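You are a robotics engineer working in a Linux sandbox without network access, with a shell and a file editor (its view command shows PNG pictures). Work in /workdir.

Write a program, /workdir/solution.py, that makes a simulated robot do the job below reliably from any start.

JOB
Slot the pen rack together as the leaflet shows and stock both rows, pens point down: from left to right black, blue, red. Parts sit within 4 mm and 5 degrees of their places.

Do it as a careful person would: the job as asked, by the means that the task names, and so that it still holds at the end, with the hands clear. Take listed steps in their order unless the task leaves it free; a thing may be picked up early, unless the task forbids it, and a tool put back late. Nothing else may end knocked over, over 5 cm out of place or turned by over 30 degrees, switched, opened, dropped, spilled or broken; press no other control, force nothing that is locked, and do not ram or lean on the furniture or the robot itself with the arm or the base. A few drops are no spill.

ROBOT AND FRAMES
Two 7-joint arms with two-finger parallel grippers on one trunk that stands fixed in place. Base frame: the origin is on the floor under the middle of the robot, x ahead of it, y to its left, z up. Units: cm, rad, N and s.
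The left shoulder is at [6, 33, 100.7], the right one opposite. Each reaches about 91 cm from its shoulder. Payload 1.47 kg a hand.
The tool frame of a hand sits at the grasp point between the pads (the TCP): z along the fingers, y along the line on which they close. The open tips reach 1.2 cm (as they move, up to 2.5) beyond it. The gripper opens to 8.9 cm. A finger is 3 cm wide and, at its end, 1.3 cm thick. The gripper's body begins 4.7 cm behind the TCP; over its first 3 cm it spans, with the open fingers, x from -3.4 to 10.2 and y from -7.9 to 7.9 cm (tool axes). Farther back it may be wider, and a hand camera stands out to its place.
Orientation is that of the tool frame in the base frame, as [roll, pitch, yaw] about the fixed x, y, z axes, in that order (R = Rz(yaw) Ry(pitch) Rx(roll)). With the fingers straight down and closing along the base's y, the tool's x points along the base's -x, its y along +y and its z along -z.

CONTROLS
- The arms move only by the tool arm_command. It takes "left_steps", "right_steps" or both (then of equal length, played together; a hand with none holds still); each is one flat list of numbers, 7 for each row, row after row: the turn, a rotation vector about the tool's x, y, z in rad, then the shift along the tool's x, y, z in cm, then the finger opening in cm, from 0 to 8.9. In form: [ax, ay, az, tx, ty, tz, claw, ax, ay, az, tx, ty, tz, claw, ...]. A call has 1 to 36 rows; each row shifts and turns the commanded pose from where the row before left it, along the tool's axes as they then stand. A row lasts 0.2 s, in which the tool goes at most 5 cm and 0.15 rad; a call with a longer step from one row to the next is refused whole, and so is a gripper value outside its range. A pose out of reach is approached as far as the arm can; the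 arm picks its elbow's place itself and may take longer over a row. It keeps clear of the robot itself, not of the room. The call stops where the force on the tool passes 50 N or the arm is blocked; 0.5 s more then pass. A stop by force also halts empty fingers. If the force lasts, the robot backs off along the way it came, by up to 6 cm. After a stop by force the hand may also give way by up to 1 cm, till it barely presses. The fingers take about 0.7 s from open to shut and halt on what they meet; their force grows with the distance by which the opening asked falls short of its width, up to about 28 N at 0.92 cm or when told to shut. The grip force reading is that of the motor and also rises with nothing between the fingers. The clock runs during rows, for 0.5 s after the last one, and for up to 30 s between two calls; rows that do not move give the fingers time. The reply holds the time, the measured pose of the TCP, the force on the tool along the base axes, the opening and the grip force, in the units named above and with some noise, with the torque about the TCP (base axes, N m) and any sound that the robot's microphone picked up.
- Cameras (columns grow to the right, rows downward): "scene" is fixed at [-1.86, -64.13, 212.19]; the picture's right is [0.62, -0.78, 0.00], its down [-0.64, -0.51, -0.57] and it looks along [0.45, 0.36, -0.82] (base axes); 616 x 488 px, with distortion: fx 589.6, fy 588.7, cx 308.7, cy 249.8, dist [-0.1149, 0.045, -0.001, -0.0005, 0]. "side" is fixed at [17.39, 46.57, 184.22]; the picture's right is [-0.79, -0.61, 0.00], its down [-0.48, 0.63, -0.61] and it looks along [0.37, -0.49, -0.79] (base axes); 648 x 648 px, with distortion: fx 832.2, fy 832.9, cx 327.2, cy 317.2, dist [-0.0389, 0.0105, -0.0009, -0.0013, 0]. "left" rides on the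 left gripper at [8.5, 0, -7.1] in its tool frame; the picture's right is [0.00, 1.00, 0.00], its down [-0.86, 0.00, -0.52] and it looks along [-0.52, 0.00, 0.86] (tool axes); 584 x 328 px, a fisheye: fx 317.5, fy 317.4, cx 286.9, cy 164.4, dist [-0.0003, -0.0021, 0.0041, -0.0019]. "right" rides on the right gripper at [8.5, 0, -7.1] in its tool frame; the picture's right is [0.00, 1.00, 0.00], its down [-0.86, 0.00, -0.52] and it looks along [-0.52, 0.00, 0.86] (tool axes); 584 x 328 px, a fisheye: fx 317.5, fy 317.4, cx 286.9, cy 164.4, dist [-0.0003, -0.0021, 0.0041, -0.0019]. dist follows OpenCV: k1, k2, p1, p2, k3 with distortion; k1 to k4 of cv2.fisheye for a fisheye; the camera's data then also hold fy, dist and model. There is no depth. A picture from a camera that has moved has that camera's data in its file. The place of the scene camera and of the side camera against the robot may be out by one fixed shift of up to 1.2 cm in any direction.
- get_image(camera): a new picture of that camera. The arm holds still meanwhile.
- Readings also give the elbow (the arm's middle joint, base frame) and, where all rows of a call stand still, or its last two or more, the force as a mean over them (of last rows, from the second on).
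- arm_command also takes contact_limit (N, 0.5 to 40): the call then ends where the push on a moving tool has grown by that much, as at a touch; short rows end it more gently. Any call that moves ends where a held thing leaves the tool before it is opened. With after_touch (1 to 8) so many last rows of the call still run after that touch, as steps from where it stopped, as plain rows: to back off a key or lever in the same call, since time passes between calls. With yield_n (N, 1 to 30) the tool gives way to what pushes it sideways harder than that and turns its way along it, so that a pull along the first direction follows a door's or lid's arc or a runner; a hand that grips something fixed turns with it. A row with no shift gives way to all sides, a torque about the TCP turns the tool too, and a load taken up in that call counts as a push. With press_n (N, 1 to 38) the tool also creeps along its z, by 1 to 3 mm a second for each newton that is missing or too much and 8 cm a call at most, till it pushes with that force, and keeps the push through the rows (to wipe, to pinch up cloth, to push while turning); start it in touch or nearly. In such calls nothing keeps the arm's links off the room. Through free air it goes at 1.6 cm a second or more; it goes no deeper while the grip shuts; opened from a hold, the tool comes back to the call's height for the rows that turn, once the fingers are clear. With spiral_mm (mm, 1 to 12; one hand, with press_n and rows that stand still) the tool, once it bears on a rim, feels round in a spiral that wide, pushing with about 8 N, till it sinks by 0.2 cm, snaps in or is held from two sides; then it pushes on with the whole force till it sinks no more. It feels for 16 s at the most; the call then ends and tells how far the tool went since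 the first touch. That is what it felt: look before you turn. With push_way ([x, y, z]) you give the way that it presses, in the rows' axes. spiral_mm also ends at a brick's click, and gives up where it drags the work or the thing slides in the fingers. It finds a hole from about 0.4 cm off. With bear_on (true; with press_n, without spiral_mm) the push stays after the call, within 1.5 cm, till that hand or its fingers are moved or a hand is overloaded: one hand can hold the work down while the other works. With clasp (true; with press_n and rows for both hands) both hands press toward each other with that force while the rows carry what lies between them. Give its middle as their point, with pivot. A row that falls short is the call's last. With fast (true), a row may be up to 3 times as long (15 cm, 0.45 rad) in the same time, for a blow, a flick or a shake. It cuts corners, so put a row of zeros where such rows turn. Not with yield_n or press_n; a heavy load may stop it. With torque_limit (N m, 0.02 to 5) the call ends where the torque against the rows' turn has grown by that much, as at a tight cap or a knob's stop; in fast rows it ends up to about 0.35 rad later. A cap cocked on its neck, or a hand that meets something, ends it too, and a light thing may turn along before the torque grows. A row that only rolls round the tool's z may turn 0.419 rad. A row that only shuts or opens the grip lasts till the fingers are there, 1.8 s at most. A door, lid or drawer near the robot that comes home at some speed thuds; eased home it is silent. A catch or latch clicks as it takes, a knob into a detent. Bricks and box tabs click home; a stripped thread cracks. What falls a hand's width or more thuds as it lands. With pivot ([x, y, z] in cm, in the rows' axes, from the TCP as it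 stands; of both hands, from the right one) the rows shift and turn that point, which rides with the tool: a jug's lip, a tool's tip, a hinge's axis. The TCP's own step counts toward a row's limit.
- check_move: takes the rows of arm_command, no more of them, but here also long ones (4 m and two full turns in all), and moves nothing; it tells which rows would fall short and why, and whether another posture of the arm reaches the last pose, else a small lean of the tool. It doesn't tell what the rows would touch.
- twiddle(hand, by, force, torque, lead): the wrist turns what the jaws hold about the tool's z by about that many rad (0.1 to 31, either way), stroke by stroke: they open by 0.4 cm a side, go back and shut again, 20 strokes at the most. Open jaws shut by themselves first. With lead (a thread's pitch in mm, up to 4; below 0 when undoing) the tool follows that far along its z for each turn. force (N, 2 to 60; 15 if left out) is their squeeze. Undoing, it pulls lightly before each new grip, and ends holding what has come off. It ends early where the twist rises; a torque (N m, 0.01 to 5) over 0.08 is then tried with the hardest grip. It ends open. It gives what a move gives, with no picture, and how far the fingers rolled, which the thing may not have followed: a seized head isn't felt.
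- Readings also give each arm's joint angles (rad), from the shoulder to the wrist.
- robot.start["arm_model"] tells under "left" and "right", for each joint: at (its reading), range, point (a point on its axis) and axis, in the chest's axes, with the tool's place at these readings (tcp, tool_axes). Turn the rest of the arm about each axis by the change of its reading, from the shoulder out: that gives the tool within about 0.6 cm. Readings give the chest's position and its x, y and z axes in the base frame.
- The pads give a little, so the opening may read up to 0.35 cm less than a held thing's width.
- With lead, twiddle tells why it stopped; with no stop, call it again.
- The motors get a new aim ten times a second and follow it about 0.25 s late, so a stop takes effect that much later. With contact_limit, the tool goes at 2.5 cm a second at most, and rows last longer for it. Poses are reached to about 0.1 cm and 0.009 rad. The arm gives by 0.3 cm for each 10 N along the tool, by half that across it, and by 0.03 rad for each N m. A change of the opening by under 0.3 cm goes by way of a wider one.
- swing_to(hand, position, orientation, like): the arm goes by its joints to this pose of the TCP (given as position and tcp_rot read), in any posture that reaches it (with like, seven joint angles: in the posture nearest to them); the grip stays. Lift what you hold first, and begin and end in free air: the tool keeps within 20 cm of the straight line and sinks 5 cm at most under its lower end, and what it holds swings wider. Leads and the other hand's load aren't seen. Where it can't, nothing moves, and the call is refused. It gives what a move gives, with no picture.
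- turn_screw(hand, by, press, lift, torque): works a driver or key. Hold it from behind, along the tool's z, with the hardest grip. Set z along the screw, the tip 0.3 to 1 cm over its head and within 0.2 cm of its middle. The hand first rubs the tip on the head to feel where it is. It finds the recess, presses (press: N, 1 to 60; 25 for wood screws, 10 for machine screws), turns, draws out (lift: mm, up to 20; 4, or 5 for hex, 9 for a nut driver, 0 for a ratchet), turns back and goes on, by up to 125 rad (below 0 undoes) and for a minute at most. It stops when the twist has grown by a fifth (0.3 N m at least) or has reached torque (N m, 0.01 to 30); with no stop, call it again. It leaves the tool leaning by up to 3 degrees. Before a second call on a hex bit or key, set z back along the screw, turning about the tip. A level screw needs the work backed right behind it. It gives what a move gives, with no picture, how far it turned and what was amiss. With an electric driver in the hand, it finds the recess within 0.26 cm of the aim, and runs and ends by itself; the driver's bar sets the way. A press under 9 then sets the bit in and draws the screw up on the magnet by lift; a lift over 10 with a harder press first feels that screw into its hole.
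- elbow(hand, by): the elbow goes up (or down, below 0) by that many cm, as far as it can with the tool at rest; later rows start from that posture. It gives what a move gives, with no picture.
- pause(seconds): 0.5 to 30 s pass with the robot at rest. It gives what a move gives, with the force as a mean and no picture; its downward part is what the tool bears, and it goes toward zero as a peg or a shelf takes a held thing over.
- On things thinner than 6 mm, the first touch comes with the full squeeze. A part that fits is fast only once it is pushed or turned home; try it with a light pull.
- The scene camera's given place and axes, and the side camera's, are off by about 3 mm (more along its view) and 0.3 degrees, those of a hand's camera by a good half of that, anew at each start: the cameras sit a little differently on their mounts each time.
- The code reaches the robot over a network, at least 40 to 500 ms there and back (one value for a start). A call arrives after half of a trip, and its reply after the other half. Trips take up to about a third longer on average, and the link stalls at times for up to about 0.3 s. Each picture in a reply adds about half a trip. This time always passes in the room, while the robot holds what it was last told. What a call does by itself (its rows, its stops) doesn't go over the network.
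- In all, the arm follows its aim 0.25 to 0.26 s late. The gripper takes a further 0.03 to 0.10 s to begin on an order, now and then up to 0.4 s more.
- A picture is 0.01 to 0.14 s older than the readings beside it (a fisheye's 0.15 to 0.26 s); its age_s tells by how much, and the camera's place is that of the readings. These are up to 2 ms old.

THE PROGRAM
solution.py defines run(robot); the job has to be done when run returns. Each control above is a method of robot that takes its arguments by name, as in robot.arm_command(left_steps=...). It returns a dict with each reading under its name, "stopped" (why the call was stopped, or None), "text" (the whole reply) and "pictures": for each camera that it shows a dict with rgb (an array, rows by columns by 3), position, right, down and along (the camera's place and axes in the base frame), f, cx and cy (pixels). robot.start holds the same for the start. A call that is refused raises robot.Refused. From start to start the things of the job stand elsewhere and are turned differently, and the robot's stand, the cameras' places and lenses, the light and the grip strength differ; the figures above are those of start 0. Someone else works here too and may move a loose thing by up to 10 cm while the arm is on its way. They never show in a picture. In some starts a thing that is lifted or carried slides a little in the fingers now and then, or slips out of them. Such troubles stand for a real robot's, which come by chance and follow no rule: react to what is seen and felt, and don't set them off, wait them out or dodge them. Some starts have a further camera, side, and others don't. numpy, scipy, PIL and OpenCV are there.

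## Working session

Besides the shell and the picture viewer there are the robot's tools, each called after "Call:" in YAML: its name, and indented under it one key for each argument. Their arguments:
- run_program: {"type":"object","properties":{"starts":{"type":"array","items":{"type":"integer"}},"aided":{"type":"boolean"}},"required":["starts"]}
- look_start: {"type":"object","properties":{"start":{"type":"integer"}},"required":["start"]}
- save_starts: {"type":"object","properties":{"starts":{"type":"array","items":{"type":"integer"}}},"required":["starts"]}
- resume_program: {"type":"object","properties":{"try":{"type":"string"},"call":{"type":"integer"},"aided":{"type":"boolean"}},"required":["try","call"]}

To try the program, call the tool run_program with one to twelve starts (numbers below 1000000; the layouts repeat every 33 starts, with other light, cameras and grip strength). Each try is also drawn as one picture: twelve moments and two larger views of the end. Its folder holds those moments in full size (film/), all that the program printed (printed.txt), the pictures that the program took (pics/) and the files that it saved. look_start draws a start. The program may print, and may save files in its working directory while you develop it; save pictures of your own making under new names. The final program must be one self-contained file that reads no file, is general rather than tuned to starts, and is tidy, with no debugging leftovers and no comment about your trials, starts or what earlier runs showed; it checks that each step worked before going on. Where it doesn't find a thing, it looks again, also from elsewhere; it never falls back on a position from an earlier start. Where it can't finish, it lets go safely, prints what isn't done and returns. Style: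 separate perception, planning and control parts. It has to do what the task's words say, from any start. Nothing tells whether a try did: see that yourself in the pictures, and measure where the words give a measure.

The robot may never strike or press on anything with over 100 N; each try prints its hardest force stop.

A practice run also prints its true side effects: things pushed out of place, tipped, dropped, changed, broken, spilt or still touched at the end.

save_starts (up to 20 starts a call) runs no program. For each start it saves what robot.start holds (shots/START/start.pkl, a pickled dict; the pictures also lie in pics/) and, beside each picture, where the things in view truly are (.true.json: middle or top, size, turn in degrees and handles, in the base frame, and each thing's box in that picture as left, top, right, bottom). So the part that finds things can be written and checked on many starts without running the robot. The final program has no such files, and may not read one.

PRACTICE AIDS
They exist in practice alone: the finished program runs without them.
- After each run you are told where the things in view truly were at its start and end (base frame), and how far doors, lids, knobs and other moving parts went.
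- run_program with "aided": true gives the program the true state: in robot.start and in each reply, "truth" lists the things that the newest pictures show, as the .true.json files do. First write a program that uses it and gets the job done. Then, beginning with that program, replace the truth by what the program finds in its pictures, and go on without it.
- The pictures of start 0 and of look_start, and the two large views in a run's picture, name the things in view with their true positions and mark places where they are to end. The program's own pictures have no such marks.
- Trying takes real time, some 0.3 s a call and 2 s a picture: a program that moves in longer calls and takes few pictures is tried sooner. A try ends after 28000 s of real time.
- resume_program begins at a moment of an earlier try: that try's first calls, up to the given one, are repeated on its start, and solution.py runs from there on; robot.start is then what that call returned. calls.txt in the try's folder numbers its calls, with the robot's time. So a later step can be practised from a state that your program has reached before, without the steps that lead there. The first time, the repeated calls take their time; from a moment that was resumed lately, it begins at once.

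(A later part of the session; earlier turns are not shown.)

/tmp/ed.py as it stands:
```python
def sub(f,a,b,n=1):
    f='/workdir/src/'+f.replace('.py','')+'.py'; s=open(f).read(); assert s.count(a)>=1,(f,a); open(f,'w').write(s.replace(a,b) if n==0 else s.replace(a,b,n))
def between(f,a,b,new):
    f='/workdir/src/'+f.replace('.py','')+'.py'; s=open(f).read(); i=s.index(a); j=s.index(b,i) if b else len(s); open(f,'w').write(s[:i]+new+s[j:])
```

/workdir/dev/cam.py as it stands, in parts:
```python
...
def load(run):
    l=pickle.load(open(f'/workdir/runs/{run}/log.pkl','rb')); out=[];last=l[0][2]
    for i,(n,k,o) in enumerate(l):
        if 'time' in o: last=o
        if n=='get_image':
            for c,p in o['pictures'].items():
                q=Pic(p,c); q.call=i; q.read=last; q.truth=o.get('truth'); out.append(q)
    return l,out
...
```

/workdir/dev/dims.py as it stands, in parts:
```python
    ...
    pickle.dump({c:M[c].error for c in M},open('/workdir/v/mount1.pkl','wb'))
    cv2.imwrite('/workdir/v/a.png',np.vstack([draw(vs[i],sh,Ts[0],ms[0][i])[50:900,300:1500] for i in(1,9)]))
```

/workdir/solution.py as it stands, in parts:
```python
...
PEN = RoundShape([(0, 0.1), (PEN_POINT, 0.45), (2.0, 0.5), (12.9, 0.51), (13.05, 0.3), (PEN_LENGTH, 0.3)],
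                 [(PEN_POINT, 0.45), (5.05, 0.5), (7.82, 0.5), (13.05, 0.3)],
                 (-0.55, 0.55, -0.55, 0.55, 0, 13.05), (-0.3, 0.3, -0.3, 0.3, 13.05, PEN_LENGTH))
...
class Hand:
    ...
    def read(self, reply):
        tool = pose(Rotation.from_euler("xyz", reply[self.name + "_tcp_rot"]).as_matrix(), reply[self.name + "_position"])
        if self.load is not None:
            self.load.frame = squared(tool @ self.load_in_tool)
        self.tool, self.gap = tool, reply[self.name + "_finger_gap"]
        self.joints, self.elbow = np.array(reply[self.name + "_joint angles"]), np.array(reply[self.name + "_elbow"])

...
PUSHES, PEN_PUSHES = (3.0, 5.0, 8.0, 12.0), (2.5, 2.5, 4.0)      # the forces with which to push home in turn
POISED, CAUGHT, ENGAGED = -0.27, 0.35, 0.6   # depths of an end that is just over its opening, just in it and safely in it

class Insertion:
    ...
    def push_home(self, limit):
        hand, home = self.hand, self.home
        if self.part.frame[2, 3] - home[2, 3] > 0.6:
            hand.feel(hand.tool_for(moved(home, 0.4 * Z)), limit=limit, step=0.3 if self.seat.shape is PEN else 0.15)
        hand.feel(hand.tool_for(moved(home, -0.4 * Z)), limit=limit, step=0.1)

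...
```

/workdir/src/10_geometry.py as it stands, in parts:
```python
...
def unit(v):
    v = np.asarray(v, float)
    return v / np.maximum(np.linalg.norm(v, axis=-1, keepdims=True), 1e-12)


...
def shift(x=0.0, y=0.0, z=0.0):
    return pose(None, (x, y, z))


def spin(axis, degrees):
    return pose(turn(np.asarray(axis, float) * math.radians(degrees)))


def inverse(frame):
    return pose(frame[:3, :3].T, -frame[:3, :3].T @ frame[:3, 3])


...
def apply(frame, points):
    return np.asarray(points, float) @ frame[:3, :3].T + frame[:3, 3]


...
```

Call:
run_program:
  starts: [100,101,102,103,104,105,106,107,108,109]

```text
start 100: the program ran to its end; ended at 1027 s after 560 calls; force stops 0; side effects: none; picture: runs/031_start100/film.png
truly, at the start (base frame, cm): side panel middle [57.1, 26.6, 80.8], turned 0.0 degrees; hole plate middle [72.9, -3.1, 75.4], turned -94.0 degrees; side panel middle [61.6, 26.6, 80.8], turned -180.0 degrees; hole plate middle [79.1, -3.5, 75.4], turned -94.0 degrees; header panel middle [66.5, 26.6, 80.8], turned -90.0 degrees; click pen middle [57.8, -13.7, 81.7], turned -115.0 degrees; click pen middle [56.2, -17.5, 81.7], turned -45.0 degrees; click pen middle [54.5, -21.1, 81.7], turned 25.0 degrees; click pen middle [62.2, -15.5, 81.7], turned 95.0 degrees; click pen middle [60.3, -19.4, 81.7], turned 165.0 degrees; click pen middle [58.6, -23.3, 81.7], turned -125.0 degrees; panel holder middle [61.6, 26.6, 75.0], turned -90.0 degrees; pen rack base middle [61.0, 2.0, 76.7], turned -90.0 degrees
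truly, at the end (base frame, cm): side panel middle [61.0, -4.6, 80.8], turned -90.0 degrees; hole plate middle [62.6, 2.0, 83.6], turned -90.0 degrees; side panel middle [60.9, 8.6, 80.8], turned -90.0 degrees; hole plate middle [57.0, 2.0, 80.2], turned -90.0 degrees; header panel middle [66.0, 2.1, 89.0], turned -90.0 degrees; click pen middle [62.9, -1.5, 85.5], turned 1.0 degrees; click pen middle [57.4, 5.3, 82.1], turned -21.0 degrees; click pen middle [62.5, 1.7, 85.5], turned -12.0 degrees; click pen middle [56.8, 2.4, 82.1], turned 76.0 degrees; click pen middle [56.8, -1.8, 82.1], turned 52.0 degrees; click pen middle [62.2, 5.9, 85.5], turned 158.0 degrees; arm sleeve pack middle [33.0, 70.0, 98.1], turned -6.0 degrees; arm sleeve pack middle [17.0, 70.0, 98.1], turned -1.0 degrees; panel holder middle [61.6, 26.6, 75.0], turned -90.0 degrees
The rack is put together and stocked.

start 101: the program ran to its end; ended at 1030 s after 534 calls; force stops 0; side effects: none; picture: runs/031_start101/film.png
truly, at the start (base frame, cm): side panel middle [65.6, 23.8, 80.8], turned -2.0 degrees; hole plate middle [74.5, -0.9, 75.4], turned -96.0 degrees; side panel middle [70.1, 23.6, 80.8], turned 178.0 degrees; hole plate middle [80.6, -1.5, 75.4], turned -96.0 degrees; header panel middle [74.9, 23.4, 80.8], turned -92.0 degrees; click pen middle [58.0, -19.0, 81.7], turned -118.0 degrees; click pen middle [56.2, -22.7, 81.7], turned -48.0 degrees; click pen middle [54.2, -26.3, 81.7], turned 22.0 degrees; click pen middle [62.3, -21.1, 81.7], turned 92.0 degrees; click pen middle [60.2, -24.9, 81.7], turned 162.0 degrees; click pen middle [58.3, -28.7, 81.7], turned -128.0 degrees; pen rack base middle [61.0, 2.0, 76.7], turned -90.0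 degrees; panel holder middle [70.1, 23.6, 75.0], turned -92.0 degrees
truly, at the end (base frame, cm): side panel middle [60.9, -4.6, 80.8], turned -90.0 degrees; hole plate middle [62.5, 2.0, 83.6], turned -90.0 degrees; side panel middle [60.9, 8.6, 80.8], turned -90.0 degrees; hole plate middle [56.9, 1.9, 80.2], turned -90.0 degrees; header panel middle [65.9, 2.0, 89.0], turned -90.0 degrees; click pen middle [62.3, -2.0, 85.5], turned -13.0 degrees; click pen middle [56.9, 5.7, 82.1], turned -50.0 degrees; click pen middle [62.6, 1.9, 85.5], turned -34.0 degrees; click pen middle [56.6, 1.8, 82.1], turned 88.0 degrees; click pen middle [57.2, -1.8, 82.1], turned 56.0 degrees; click pen middle [62.0, 5.3, 85.5], turned 163.0 degrees; arm sleeve pack middle [33.0, 70.0, 98.1], turned -6.0 degrees; arm sleeve pack middle [17.0, 70.0, 98.1], turned -1.0 degrees; pen block middle [58.2, -23.9, 76.5], turned -118.0 degrees
The rack is put together and stocked.

start 102: the program ran to its end; ended at 993 s after 521 calls; force stops 0; side effects: none; picture: runs/031_start102/film.png
truly, at the start (base frame, cm): side panel middle [59.8, 19.1, 80.8], turned -8.0 degrees; hole plate middle [75.3, -7.1, 75.4], turned -83.0 degrees; side panel middle [64.2, 18.5, 80.8], turned 172.0 degrees; hole plate middle [81.5, -6.3, 75.4], turned -83.0 degrees; header panel middle [69.0, 17.8, 80.8], turned -98.0 degrees; click pen middle [63.4, -22.2, 81.7], turned -70.0 degrees; click pen middle [64.9, -26.0, 81.7], turned 0.0 degrees; click pen middle [66.2, -29.8, 81.7], turned 70.0 degrees; click pen middle [67.8, -20.3, 81.7], turned 140.0 degrees; click pen middle [69.2, -24.4, 81.7], turned -150.0 degrees; click pen middle [70.7, -28.4, 81.7], turned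 -80.0 degrees; arm sleeve pack middle [33.0, 65.0, 98.1], turned -6.0 degrees; arm sleeve pack middle [17.0, 65.0, 98.1], turned -1.0 degrees
truly, at the end (base frame, cm): side panel middle [61.0, -9.6, 80.8], turned -90.0 degrees; hole plate middle [62.7, -3.0, 83.6], turned -90.0 degrees; side panel middle [61.0, 3.6, 80.8], turned -90.0 degrees; hole plate middle [57.1, -3.0, 80.2], turned -90.0 degrees; header panel middle [66.0, -3.0, 89.0], turned -90.0 degrees; click pen middle [63.1, -6.6, 85.5], turned -15.0 degrees; click pen middle [57.1, 0.8, 82.1], turned -8.0 degrees; click pen middle [63.0, -2.7, 85.5], turned -23.0 degrees; click pen middle [57.2, -2.7, 82.1], turned 150.0 degrees; click pen middle [57.1, -6.3, 82.1], turned 83.0 degrees; click pen middle [62.4, 0.8, 85.5], turned -118.0 degrees; arm sleeve pack middle [33.0, 65.0, 98.1], turned -6.0 degrees; arm sleeve pack middle [17.0, 65.0, 98.1], turned -1.0 degrees
The rack is put together and stocked.

start 103: the program ran to its end; ended at 1043 s after 561 calls; force stops 0; side effects: none; picture: runs/031_start103/film.png
truly, at the start (base frame, cm): side panel middle [60.6, 28.5, 80.8], turned 19.0 degrees; hole plate middle [81.5, 1.0, 75.4], turned -71.0 degrees; side panel middle [64.8, 30.0, 80.8], turned -161.0 degrees; hole plate middle [87.4, 3.0, 75.4], turned -71.0 degrees; header panel middle [69.4, 31.5, 80.8], turned -71.0 degrees; click pen middle [63.5, -11.6, 81.7], turned -100.0 degrees; click pen middle [63.0, -15.7, 81.7], turned -30.0 degrees; click pen middle [62.3, -19.7, 81.7], turned 40.0 degrees; click pen middle [68.2, -12.2, 81.7], turned 110.0 degrees; click pen middle [67.5, -16.4, 81.7], turned -180.0 degrees; click pen middle [66.9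, -20.7, 81.7], turned -110.0 degrees; panel holder middle [64.8, 30.0, 75.0], turned -71.0 degrees
truly, at the end (base frame, cm): side panel middle [65.9, 0.4, 80.8], turned -90.0 degrees; hole plate middle [61.9, 6.9, 80.2], turned -90.0 degrees; side panel middle [65.9, 13.6, 80.8], turned -90.0 degrees; hole plate middle [67.6, 6.9, 83.6], turned -90.0 degrees; header panel middle [70.9, 7.0, 89.0], turned -90.0 degrees; click pen middle [68.0, 3.4, 85.5], turned -14.0 degrees; click pen middle [62.2, 10.5, 82.1], turned -23.0 degrees; click pen middle [68.0, 6.9, 85.5], turned -10.0 degrees; click pen middle [61.6, 6.8, 82.1], turned 116.0 degrees; click pen middle [61.7, 3.6, 82.1], turned 55.0 degrees; click pen middle [67.3, 10.7, 85.5], turned 144.0 degrees; arm sleeve pack middle [38.0, 75.0, 98.1], turned -6.0 degrees; arm sleeve pack middle [22.0, 75.0, 98.1], turned -1.0 degrees; panel holder middle [64.8, 30.0, 75.0], turned -71.0 degrees
The rack is put together and stocked.

start 104: the program ran to its end; ended at 962 s after 540 calls; force stops 0; side effects: none; picture: runs/031_start104/film.png
truly, at the start (base frame, cm): side panel middle [61.4, 35.1, 80.8], turned 8.0 degrees; hole plate middle [82.8, 17.7, 75.4], turned -76.0 degrees; side panel middle [65.9, 35.7, 80.8], turned -172.0 degrees; hole plate middle [88.8, 19.3, 75.4], turned -76.0 degrees; header panel middle [70.7, 36.4, 80.8], turned -82.0 degrees; click pen middle [61.1, -1.8, 81.7], turned -98.0 degrees; click pen middle [60.7, -5.9, 81.7], turned -28.0 degrees; click pen middle [60.0, -9.9, 81.7], turned 42.0 degrees; click pen middle [65.8, -2.3, 81.7], turned 112.0 degrees; click pen middle [65.2, -6.6, 81.7], turned -178.0 degrees; click pen middle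 [64.7, -10.8, 81.7], turned -108.0 degrees; arm sleeve pack middle [22.0, 80.0, 98.1], turned -1.0 degrees; arm sleeve pack middle [38.0, 80.0, 98.1], turned -6.0 degrees; arm sleeve pack middle [6.0, 80.0, 98.1], turned 4.0 degrees; date bag middle [36.0, 80.6, 65.4], turned 3.0 degrees
truly, at the end (base frame, cm): side panel middle [66.0, 5.4, 80.8], turned -90.0 degrees; hole plate middle [62.1, 12.0, 80.2], turned -90.0 degrees; side panel middle [65.9, 18.6, 80.8], turned -90.0 degrees; hole plate middle [67.7, 12.0, 83.6], turned -90.0 degrees; header panel middle [71.0, 12.1, 89.0], turned -90.0 degrees; click pen middle [68.1, 8.6, 85.5], turned -14.0 degrees; click pen middle [62.4, 15.2, 82.1], turned -37.0 degrees; click pen middle [67.9, 12.0, 85.5], turned -23.0 degrees; click pen middle [61.6, 12.1, 82.1], turned 165.0 degrees; click pen middle [61.7, 8.0, 82.1], turned -160.0 degrees; click pen middle [67.8, 15.9, 85.5], turned 155.0 degrees; arm sleeve pack middle [38.0, 80.0, 98.1], turned -6.0 degrees; panel holder middle [65.9, 35.7, 75.0], turned -82.0 degrees
The rack is put together and stocked.

start 105: the program ran to its end; ended at 1179 s after 590 calls; force stops 0; side effects: none; picture: runs/031_start105/film.png
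truly, at the start (base frame, cm): side panel middle [63.8, 31.0, 80.8], turned -20.0 degrees; hole plate middle [79.6, -3.4, 75.4], turned -90.0 degrees; side panel middle [68.0, 29.5, 80.8], turned 160.0 degrees; hole plate middle [85.8, -3.4, 75.4], turned -90.0 degrees; header panel middle [72.6, 27.9, 80.8], turned -110.0 degrees; click pen middle [66.0, -7.4, 81.7], turned -101.0 degrees; click pen middle [65.4, -11.4, 81.7], turned -31.0 degrees; click pen middle [64.6, -15.4, 81.7], turned 39.0 degrees; click pen middle [70.7, -8.0, 81.7], turned 109.0 degrees; click pen middle [69.9, -12.2, 81.7], turned 179.0 degrees; click pen middle [69.2, -16.5, 81.7], turned -111.0 degrees; panel holder middle [68.0, 29.5, 75.0], turned -110.0 degrees; pen rack base middle [66.0, 7.0, 76.7], turned -90.0 degrees; arm sleeve pack middle [38.0, 75.0, 98.1], turned -6.0 degrees
truly, at the end (base frame, cm): side panel middle [66.0, 13.6, 80.8], turned -90.0 degrees; hole plate middle [67.6, 7.0, 83.6], turned -90.0 degrees; side panel middle [65.9, 0.4, 80.8], turned -90.0 degrees; hole plate middle [61.9, 7.0, 80.2], turned -90.0 degrees; header panel middle [71.0, 7.0, 89.0], turned -90.0 degrees; click pen middle [61.7, 3.2, 82.1], turned -115.0 degrees; click pen middle [62.3, 10.7, 82.1], turned -33.0 degrees; click pen middle [67.5, 7.3, 85.5], turned -4.0 degrees; click pen middle [61.6, 7.3, 82.1], turned 107.0 degrees; click pen middle [67.2, 3.4, 85.5], turned 175.0 degrees; click pen middle [67.3, 10.8, 85.5], turned 154.0 degrees; arm sleeve pack middle [38.0, 75.0, 98.1], turned -6.0 degrees; arm sleeve pack middle [22.0, 75.0, 98.1], turned -1.0 degrees
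The rack is put together and stocked.

start 106: the program ran to its end; ended at 1071 s after 592 calls; force stops 0; side effects: none; picture: runs/031_start106/film.png
truly, at the start (base frame, cm): side panel middle [62.2, 23.6, 80.8], turned 25.0 degrees; hole plate middle [78.1, -3.2, 75.4], turned -91.0 degrees; side panel middle [66.3, 25.5, 80.8], turned -155.0 degrees; hole plate middle [84.3, -3.3, 75.4], turned -91.0 degrees; header panel middle [70.7, 27.5, 80.8], turned -65.0 degrees; click pen middle [68.7, -16.9, 81.7], turned -95.0 degrees; click pen middle [68.5, -21.0, 81.7], turned -25.0 degrees; click pen middle [68.1, -25.0, 81.7], turned 45.0 degrees; click pen middle [73.4, -17.1, 81.7], turned 115.0 degrees; click pen middle [73.0, -21.4, 81.7], turned -175.0 degrees; click pen middle [72.7, -25.7, 81.7], turned -105.0 degrees; arm sleeve pack middle [37.6, 65.2, 97.6]; arm sleeve pack middle [22.0, 65.0, 98.1], turned -1.0 degrees; date bag middle [36.0, 65.6, 65.4], turned 3.0 degrees; pen block middle [70.7, -21.1, 76.5], turned -95.0 degrees; pen rack base middle [66.0, -3.0, 76.7], turned -90.0 degrees
truly, at the end (base frame, cm): side panel middle [65.9, -9.6, 80.8], turned -90.0 degrees; hole plate middle [67.5, -3.0, 83.6], turned -90.0 degrees; side panel middle [65.9, 3.6, 80.8], turned -90.0 degrees; hole plate middle [62.0, -3.0, 80.2], turned -90.0 degrees; header panel middle [70.9, -3.0, 89.0], turned -90.0 degrees; click pen middle [62.0, -6.4, 82.1], turned -150.0 degrees; click pen middle [61.8, 0.8, 82.1], turned -35.0 degrees; click pen middle [67.9, -3.3, 85.5], turned -25.0 degrees; click pen middle [62.0, -2.7, 82.1], turned 75.0 degrees; click pen middle [67.1, -6.3, 85.5], turned -169.0 degrees; click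 pen middle [67.6, 0.4, 85.5], turned 171.0 degrees; arm sleeve pack middle [37.6, 65.2, 97.6]; arm sleeve pack middle [22.0, 65.0, 98.1], turned -1.0 degrees
The rack is put together and stocked.

start 107: the program ran to its end; ended at 1111 s after 543 calls; force stops 0; side effects: none; picture: runs/031_start107/film.png
truly, at the start (base frame, cm): side panel middle [67.4, 24.8, 80.8], turned -7.0 degrees; hole plate middle [76.4, -5.9, 75.4], turned -87.0 degrees; side panel middle [71.8, 24.2, 80.8], turned 173.0 degrees; hole plate middle [82.6, -5.5, 75.4], turned -87.0 degrees; header panel middle [76.7, 23.6, 80.8], turned -97.0 degrees; click pen middle [65.2, -18.4, 81.7], turned -94.0 degrees; click pen middle [65.1, -22.5, 81.7], turned -24.0 degrees; click pen middle [64.7, -26.5, 81.7], turned 46.0 degrees; click pen middle [70.0, -18.5, 81.7], turned 116.0 degrees; click pen middle [69.6, -22.8, 81.7], turned -174.0 degrees; click pen middle [69.4, -27.1, 81.7], turned -104.0 degrees; arm sleeve pack middle [33.0, 70.0, 98.1], turned -6.0 degrees; arm sleeve pack middle [17.0, 70.0, 98.1], turned -1.0 degrees
truly, at the end (base frame, cm): side panel middle [60.9, -4.6, 80.8], turned -90.0 degrees; hole plate middle [62.5, 2.0, 83.6], turned -90.0 degrees; side panel middle [60.9, 8.6, 80.8], turned -90.0 degrees; hole plate middle [57.0, 2.0, 80.2], turned -90.0 degrees; header panel middle [65.9, 2.0, 89.0], turned -90.0 degrees; click pen middle [56.7, -2.0, 82.1], turned -105.0 degrees; click pen middle [57.1, 5.8, 82.1], turned -154.0 degrees; click pen middle [62.8, 1.9, 85.5], turned -8.0 degrees; click pen middle [57.2, 2.2, 82.1], turned -106.0 degrees; click pen middle [62.2, -1.2, 85.5], turned 82.0 degrees; click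 pen middle [62.1, 5.9, 85.5], turned 142.0 degrees; arm sleeve pack middle [33.0, 70.0, 98.1], turned -6.0 degrees
The rack is put together and stocked.

start 108: the program ran to its end; ended at 1030 s after 580 calls; force stops 0; side effects: none; picture: runs/031_start108/film.png
truly, at the start (base frame, cm): side panel middle [54.9, 39.2, 80.8], turned 6.0 degrees; hole plate middle [76.9, 22.3, 75.4], turned -102.0 degrees; side panel middle [59.4, 39.8, 80.8], turned -174.0 degrees; hole plate middle [83.0, 21.0, 75.4], turned -102.0 degrees; header panel middle [64.2, 40.3, 80.8], turned -84.0 degrees; click pen middle [67.1, -5.4, 81.7], turned -123.0 degrees; click pen middle [65.0, -8.9, 81.7], turned -53.0 degrees; click pen middle [62.8, -12.3, 81.7], turned 17.0 degrees; click pen middle [71.2, -7.7, 81.7], turned 87.0 degrees; click pen middle [68.8, -11.4, 81.7], turned 157.0 degrees; click pen middle [66.6, -15.0, 81.7], turned -133.0 degrees; panel holder middle [59.4, 39.8, 75.0], turned -84.0 degrees; pen rack base middle [61.0, 12.0, 76.7], turned -90.0 degrees; arm sleeve pack middle [33.0, 80.0, 98.1], turned -6.0 degrees
truly, at the end (base frame, cm): side panel middle [60.9, 5.4, 80.8], turned -90.0 degrees; hole plate middle [62.6, 12.0, 83.6], turned -90.0 degrees; side panel middle [60.9, 18.6, 80.8], turned -90.0 degrees; hole plate middle [56.9, 12.0, 80.2], turned -90.0 degrees; header panel middle [65.9, 12.0, 89.0], turned -90.0 degrees; click pen middle [62.8, 8.6, 85.5], turned -152.0 degrees; click pen middle [62.4, 15.3, 85.5], turned -15.0 degrees; click pen middle [62.9, 12.3, 85.5], turned 31.0 degrees; click pen middle [56.6, 12.2, 82.1], turned -99.0 degrees; click pen middle [56.5, 8.2, 82.1], turned 162.0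 degrees; click pen middle [56.5, 15.2, 82.1], turned -133.0 degrees; panel holder middle [59.4, 39.8, 75.0], turned -84.0 degrees; arm sleeve pack middle [33.0, 80.0, 98.1], turned -6.0 degrees
Trouble: the pen has left the right hand.
The rack is put together and stocked.

start 109: the program ran to its end; ended at 1131 s after 534 calls; force stops 0; side effects: none; picture: runs/031_start109/film.png
truly, at the start (base frame, cm): side panel middle [65.4, 29.5, 80.8], turned 9.0 degrees; hole plate middle [80.9, 4.8, 75.4], turned -95.0 degrees; side panel middle [69.8, 30.2, 80.8], turned -171.0 degrees; hole plate middle [87.1, 4.2, 75.4], turned -95.0 degrees; header panel middle [74.6, 30.9, 80.8], turned -81.0 degrees; click pen middle [64.6, -13.6, 81.7], turned -73.0 degrees; click pen middle [65.9, -17.5, 81.7], turned -3.0 degrees; click pen middle [67.1, -21.4, 81.7], turned 67.0 degrees; click pen middle [69.0, -12.0, 81.7], turned 137.0 degrees; click pen middle [70.3, -16.1, 81.7], turned -153.0 degrees; click pen middle [71.7, -20.2, 81.7], turned -83.0 degrees; arm sleeve pack middle [38.0, 70.0, 98.1], turned -6.0 degrees; arm sleeve pack middle [22.0, 70.0, 98.1], turned -1.0 degrees; date bag middle [36.0, 70.6, 65.4], turned 3.0 degrees; date bag middle [11.6, 70.9, 65.4], turned -2.0 degrees
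truly, at the end (base frame, cm): side panel middle [65.9, -4.6, 80.8], turned -90.0 degrees; hole plate middle [67.6, 2.0, 83.6], turned -90.0 degrees; side panel middle [65.9, 8.6, 80.8], turned -90.0 degrees; hole plate middle [61.9, 2.0, 80.2], turned -90.0 degrees; header panel middle [71.0, 1.9, 89.0], turned -90.0 degrees; click pen middle [67.9, -2.0, 85.5], turned -76.0 degrees; click pen middle [67.4, 5.6, 85.5], turned 20.0 degrees; click pen middle [67.5, 2.2, 85.5], turned 64.0 degrees; click pen middle [61.5, 1.7, 82.1], turned 165.0 degrees; click pen middle [61.6, -1.6, 82.1], turned -109.0 degrees; click pen middle [62.1, 5.2, 82.1], turned -82.0 degrees; arm sleeve pack middle [38.0, 70.0, 98.1], turned -6.0 degrees; arm sleeve pack middle [22.0, 70.0, 98.1], turned -1.0 degrees
The rack is put together and stocked.
```

```bash
cd /workdir; ls runs/031_start100 runs/031_start100/film; python3 -c "
from PIL import Image
print(Image.open('runs/031_start100/film.png').size)"; ls runs/031_start100/pics | tail -5
```

```text
runs/031_start100:
calls.txt
film
film.png
pics
printed.txt
solution.py

runs/031_start100/film:
00_0s.png
01_50s.png
02_89s.png
03_123s.png
04_173s.png
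05_241s.png
06_340s.png
07_474s.png
08_657s.png
09_769s.png
10_902s.png
11_1027s.png
(1280, 1000)
601_left.png
608_right.json
608_right.png
611_right.json
611_right.png
```

View /workdir/runs/031_start108/film.png

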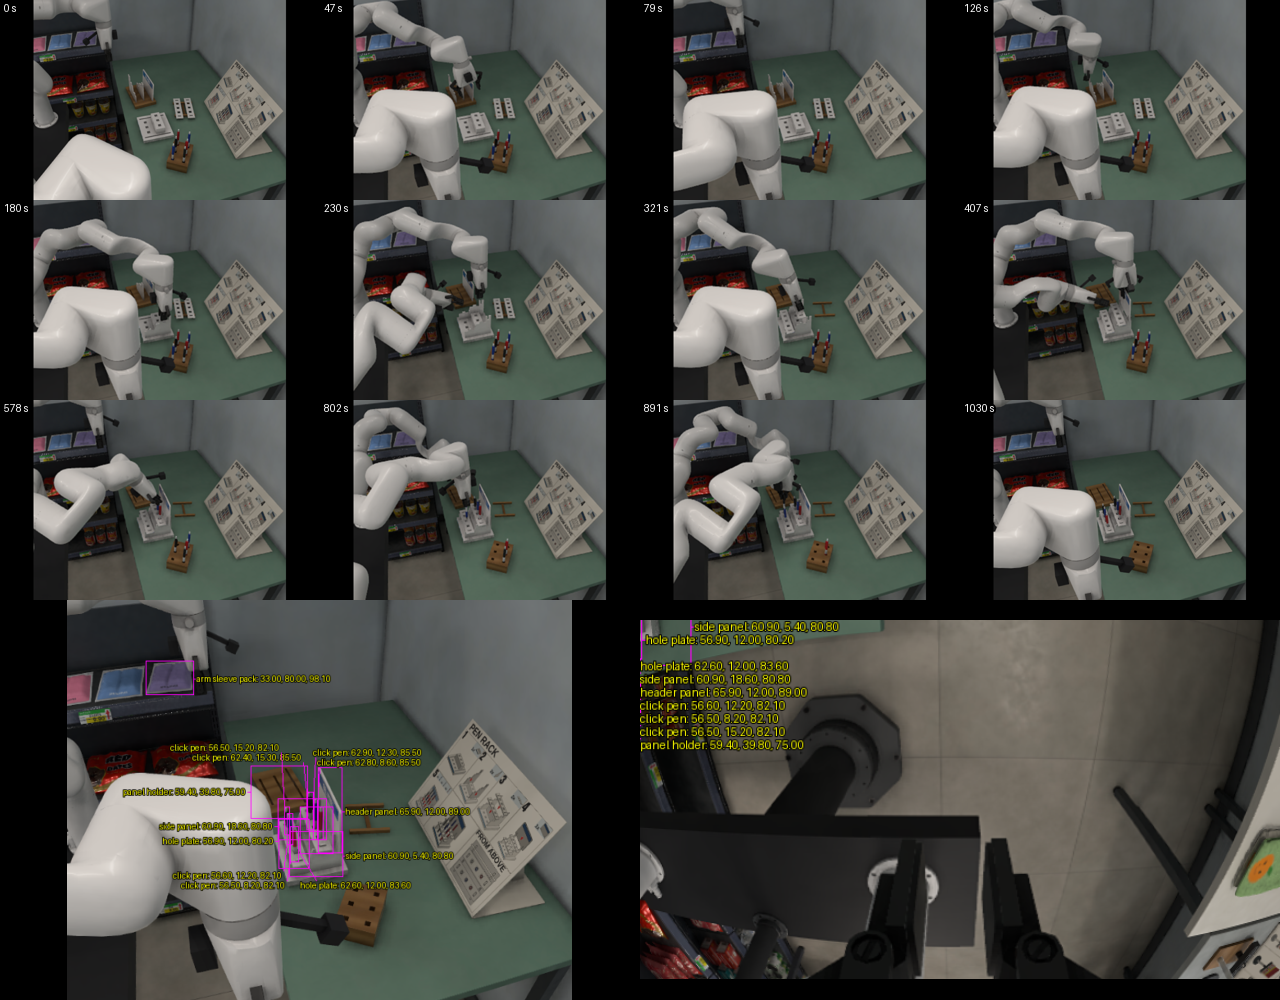

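```bash
cd /workdir; cat > dev/endpics.py <<'E'
"""endpics.py RUNGLOB: the audit picture of each run that looks at the rack most from the front"""
import sys,glob,json,numpy as np,cv2
tiles=[]
for d in sorted(glob.glob('/workdir/runs/'+sys.argv[1])):
    fs=sorted(glob.glob(d+'/pics/*.png'),key=lambda f:int(f.split('/')[-1].split('_')[0]))[-4:]
    f=max(fs,key=lambda f:json.load(open(f[:-3]+'json'))['along'][0]); j=json.load(open(f[:-3]+'json'))
    im=cv2.imread(f); ang=np.degrees(np.arctan2(j['right'][2],-j['down'][2]))
    M=cv2.getRotationMatrix2D((292,164),ang,1.25); M[:,2]+=(200-292,200-164)
    im=cv2.warpAffine(im,M,(400,400),flags=cv2.INTER_CUBIC); im=np.clip(im*(215/np.percentile(im[im>0],98)),0,255).astype(np.uint8)
    cv2.putText(im,d.split('/')[-1],(5,18),0,.6,(0,255,255),2); tiles.append(im)
while len(tiles)%4: tiles.append(np.zeros_like(tiles[0]))
cv2.imwrite('/workdir/v/a.png',np.vstack([np.hstack(tiles[i:i+4]) for i in range(0,len(tiles),4)]))
E
python3 dev/endpics.py '031*'
```

```text
(no output)
```

View /workdir/v/a.png

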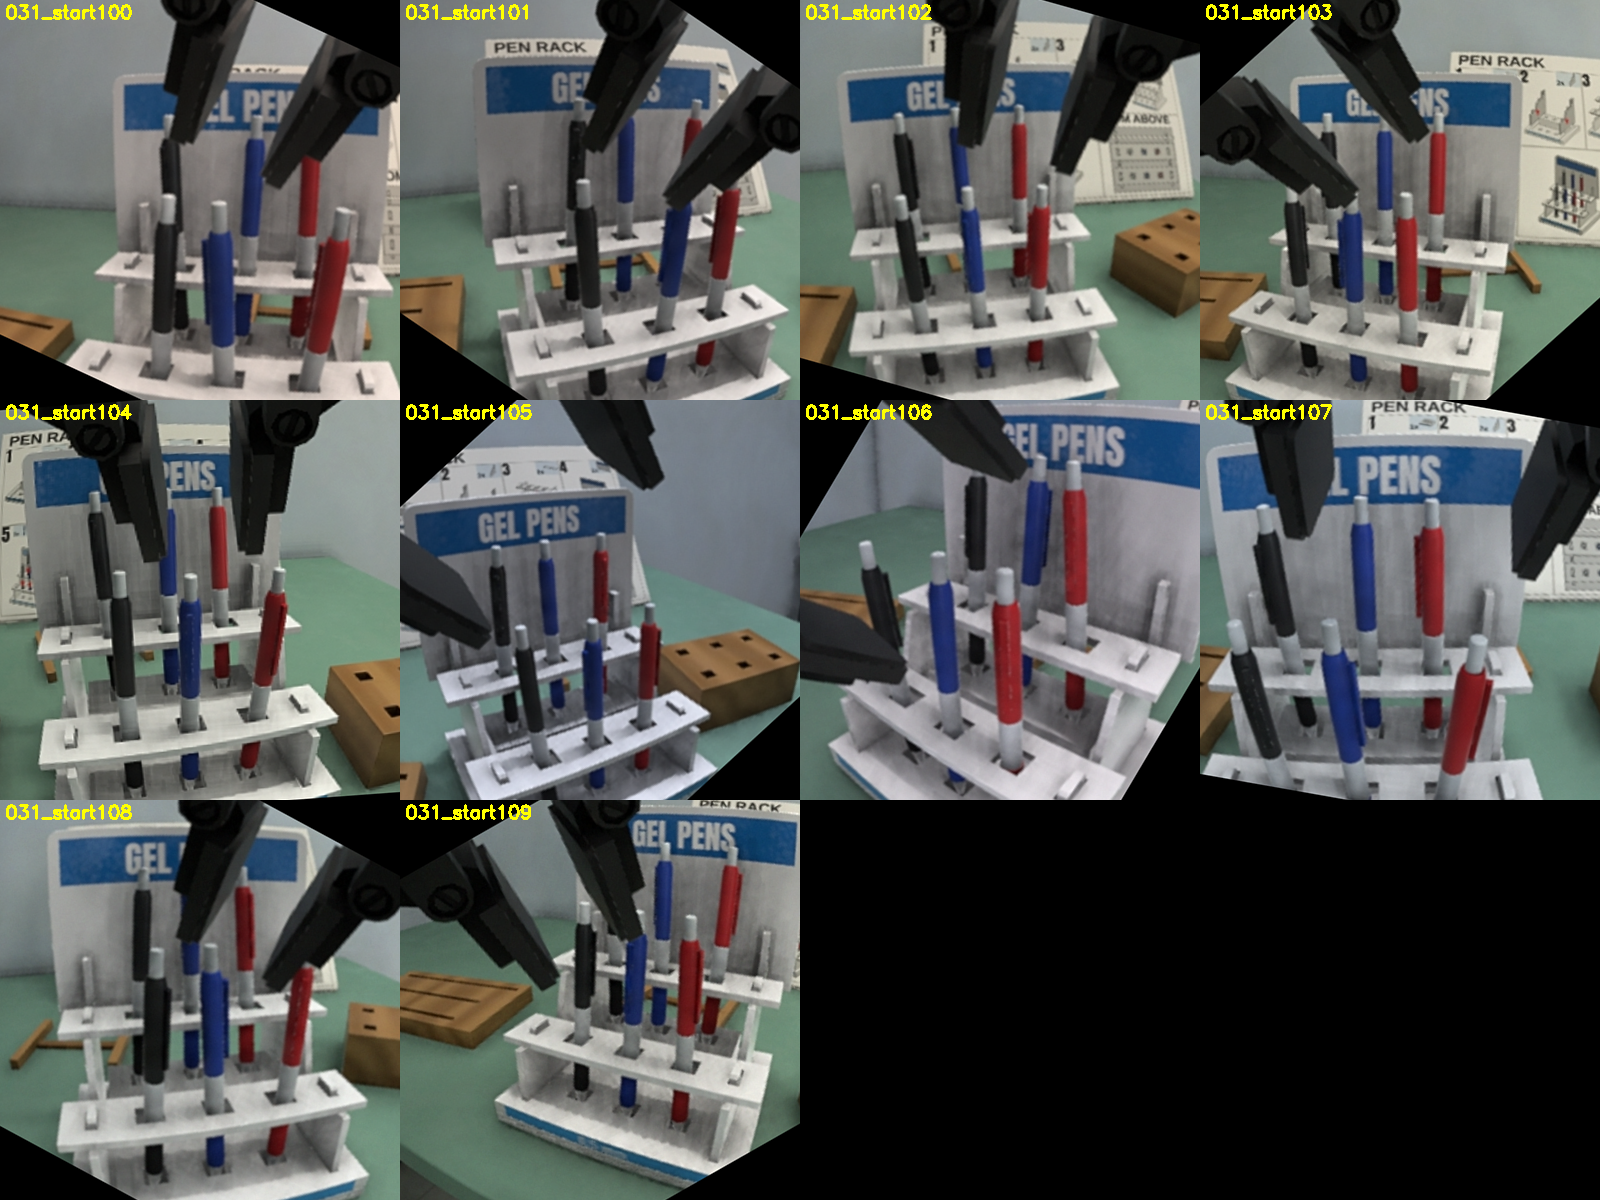

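```bash
cd /workdir; cat dev/penhist.py; python3 dev/penhist.py 030_start79 2>&1 | cut -c1-250 | head -40;  python3 dev/penhist.py 030_start81 2>&1 | cut -c1-250 | head -40
```

```text
"""penhist.py RUNGLOB: history of each seated pen's true offset and tilt"""
import pickle,glob,sys,re,numpy as np,gc
for d in sorted(sum((glob.glob('/workdir/runs/'+g) for g in sys.argv[1:]),[])):
    try: L=pickle.load(open(d+'/log.pkl','rb'))
    except Exception: continue
    b=None; P={}
    N=open(d+'/notes.txt').read().split('\n')
    seated=[(int(l[1:].split()[0]),l.split('SEATED ')[1]) for l in N if 'SEATED' in l and 'pen' in l]
    for i,(n,k,o) in enumerate(L):
        if not o.get('pictures'): continue
        T=o.get('truth',[])
        b=next((t for t in T if t['name']=='pen rack base'),b)
        if b is None: continue
        a=np.radians(b['yaw']+90); R=np.array([[np.cos(a),-np.sin(a)],[np.sin(a),np.cos(a)]])
        for t in T:
            if t['name']!='click pen': continue
            p=(np.array(t['centre'][:2])-b['centre'][:2])@R
            for x,z,row in ((1.65,85.5,'back'),(-3.95,82.1,'front')):
                for y,c in ((3.6,'black'),(0,'blue'),(-3.6,'red')):
                    if abs(t['centre'][2]-z)<.3 and np.hypot(p[0]-x,p[1]-y)<1.7:
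                        h=P.setdefault(f'{c} pen of the {row} row',[]); e=(round(p[0]-x,1),round(p[1]-y,1),t['tilt'])
                        if not h or abs(h[-1][1][2]-e[2])>1 or np.hypot(h[-1][1][0]-e[0],h[-1][1][1]-e[1])>.25: h.append((i,e))
    print(d.split('/')[-1])
    for c,name in seated:
        homes=[l.split('home ')[1][:60] for l in N if ' home ' in l and c-8<int(l[1:].split()[0])<=c]
        print('  ',c,name[:22],len(homes),' '.join(f'{i}:{e[0]:+.1f},{e[1]:+.1f}/{e[2]}' for i,e in P.get(name,[])),'|',homes[-1] if homes else '')
    del L; gc.collect()
030_start79
   308 black pen of the back  1 309:-0.4,-0.3/5 | 2.5 [ 0.06 -0.02  0.09 -0.14 -0.25 -0.07] [0.6 0.6 0.5]
   344 blue pen of the back r 1 345:+0.2,+0.2/3 | 2.5 [-0.05 -0.12  0.04 -0.02  0.11  0.03] [-0.6  0.2  0.8]
   381 red pen of the back ro 1 382:+0.4,+0.2/2 496:+0.2,-0.4/3 | 2.5 [ 0.14 -0.02  0.03 -0.15 -0.2   0.05] [-0.2 -0.4  0.9]
   419 blue pen of the front  1 420:+0.3,-0.3/3 | 2.5 [ 0.05 -0.1  -0.   -0.12 -0.12  0.17] [0.1 1.5 0.9]
   459 red pen of the front r 1 460:-0.3,-0.3/5 | 2.5 [ 0.07 -0.12  0.06  0.1  -0.12 -0.16] [0.2 0.8 0.4]
   495 black pen of the front 1 496:+0.1,+0.1/0 | 2.5 [-0.14 -0.06 -0.01 -0.    0.19 -0.02] [ 0.8  0.4 -0.4]
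030_start81
   321 black pen of the back  1 322:-0.0,-0.0/0 | 2.5 [ 0.   -0.02 -0.03 -0.14  0.05 -0.2 ] [-0.1  0.   0.8]
   357 blue pen of the back r 1 358:+0.6,+0.0/2 | 2.5 [ 0.11 -0.01 -0.02  0.17 -0.07  0.  ] [-0.1  0.4  1.5]
   395 red pen of the back ro 1 396:+0.1,-0.3/2 | 2.5 [-0.02 -0.03  0.06  0.12 -0.22  0.17] [ 0.4 -0.3  0.3]
   432 red pen of the front r 1 433:+0.6,+0.1/4 | 2.5 [-0.04 -0.07 -0.06 -0.08 -0.09 -0.12] [ 0.2  0.1 -0.2]
   478 blue pen of the front  1 479:+0.1,+0.3/3 | 2.5 [-0.02 -0.04 -0.03 -0.18 -0.11  0.1 ] [-0.3 -0.2 -0.1]
   514 black pen of the front 1 515:+0.2,-0.3/4 | 2.5 [-0.1  -0.07 -0.02 -0.16  0.4   0.34] [-0.9  0.1  0.3]
```

```bash
cd /workdir; cp -r src keep/src_031; sed -n 1,60p src/10_geometry.py; cat > /tmp/e4.py <<'E'
exec(open('/tmp/ed.py').read())
f='57_handle'
sub(f,'''POISED, CAUGHT''','''REPOSE = shift(0.05, -0.05) @ spin(unit(X + Y), 1.1)             # a pen that is left leaning into a corner of its hole tips least
POISED, CAUGHT''')
sub(f,'''        hand, home = self.hand, self.home
        if self.part.frame''','''        hand, seat = self.hand, self.scene.home(self.seat)
        home = seat @ REPOSE @ inverse(seat) @ self.home if self.seat.shape is PEN else self.home
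        if self.part.frame''')
E
python3 /tmp/e4.py; python3 dev/build.py; python3 -c "
import solution as s
print(s.apply(s.REPOSE,s.np.array([[0,0,0],[0,0,5.48]])).round(3).tolist())"
```

```text
# ======================================================================
# Geometry
# ======================================================================

X, Y, Z = np.eye(3)
RANDOM = np.random.default_rng(0)


def unit(v):
    v = np.asarray(v, float)
    return v / np.maximum(np.linalg.norm(v, axis=-1, keepdims=True), 1e-12)


def turn(vector):
    """Rotation matrix of a rotation vector."""
    angle = math.sqrt(vector[0] ** 2 + vector[1] ** 2 + vector[2] ** 2)
    if angle < 1e-12:
        return np.eye(3)
    x, y, z = vector[0] / angle, vector[1] / angle, vector[2] / angle
    k = np.array([[0, -z, y], [z, 0, -x], [-y, x, 0]])
    return np.eye(3) + math.sin(angle) * k + (1 - math.cos(angle)) * k @ k


def turn_vector(rotation):
    """Rotation vector of a rotation matrix."""
    skew = np.array([rotation[2, 1] - rotation[1, 2], rotation[0, 2] - rotation[2, 0],
                     rotation[1, 0] - rotation[0, 1]]) / 2
    sine, cosine = math.sqrt(skew @ skew), (np.trace(rotation) - 1) / 2
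    if cosine < -0.99:
        return Rotation.from_matrix(rotation).as_rotvec()
    return skew if sine < 1e-9 else skew * math.atan2(sine, cosine) / sine


def pose(rotation=None, position=(0, 0, 0)):
    result = np.eye(4)
    if rotation is not None:
        result[:3, :3] = rotation
    result[:3, 3] = position
    return result


def shift(x=0.0, y=0.0, z=0.0):
    return pose(None, (x, y, z))


def spin(axis, degrees):
    return pose(turn(np.asarray(axis, float) * math.radians(degrees)))


def inverse(frame):
    return pose(frame[:3, :3].T, -frame[:3, :3].T @ frame[:3, 3])


def squared(frame):
    """The frame with its rounding errors taken out."""
    left, _, right = np.linalg.svd(frame[:3, :3])
    return pose(left @ right, frame[:3, 3])


def moved(frame, offset):
[[0.05, -0.05, 0.0], [0.124, -0.124, 5.479]]
```

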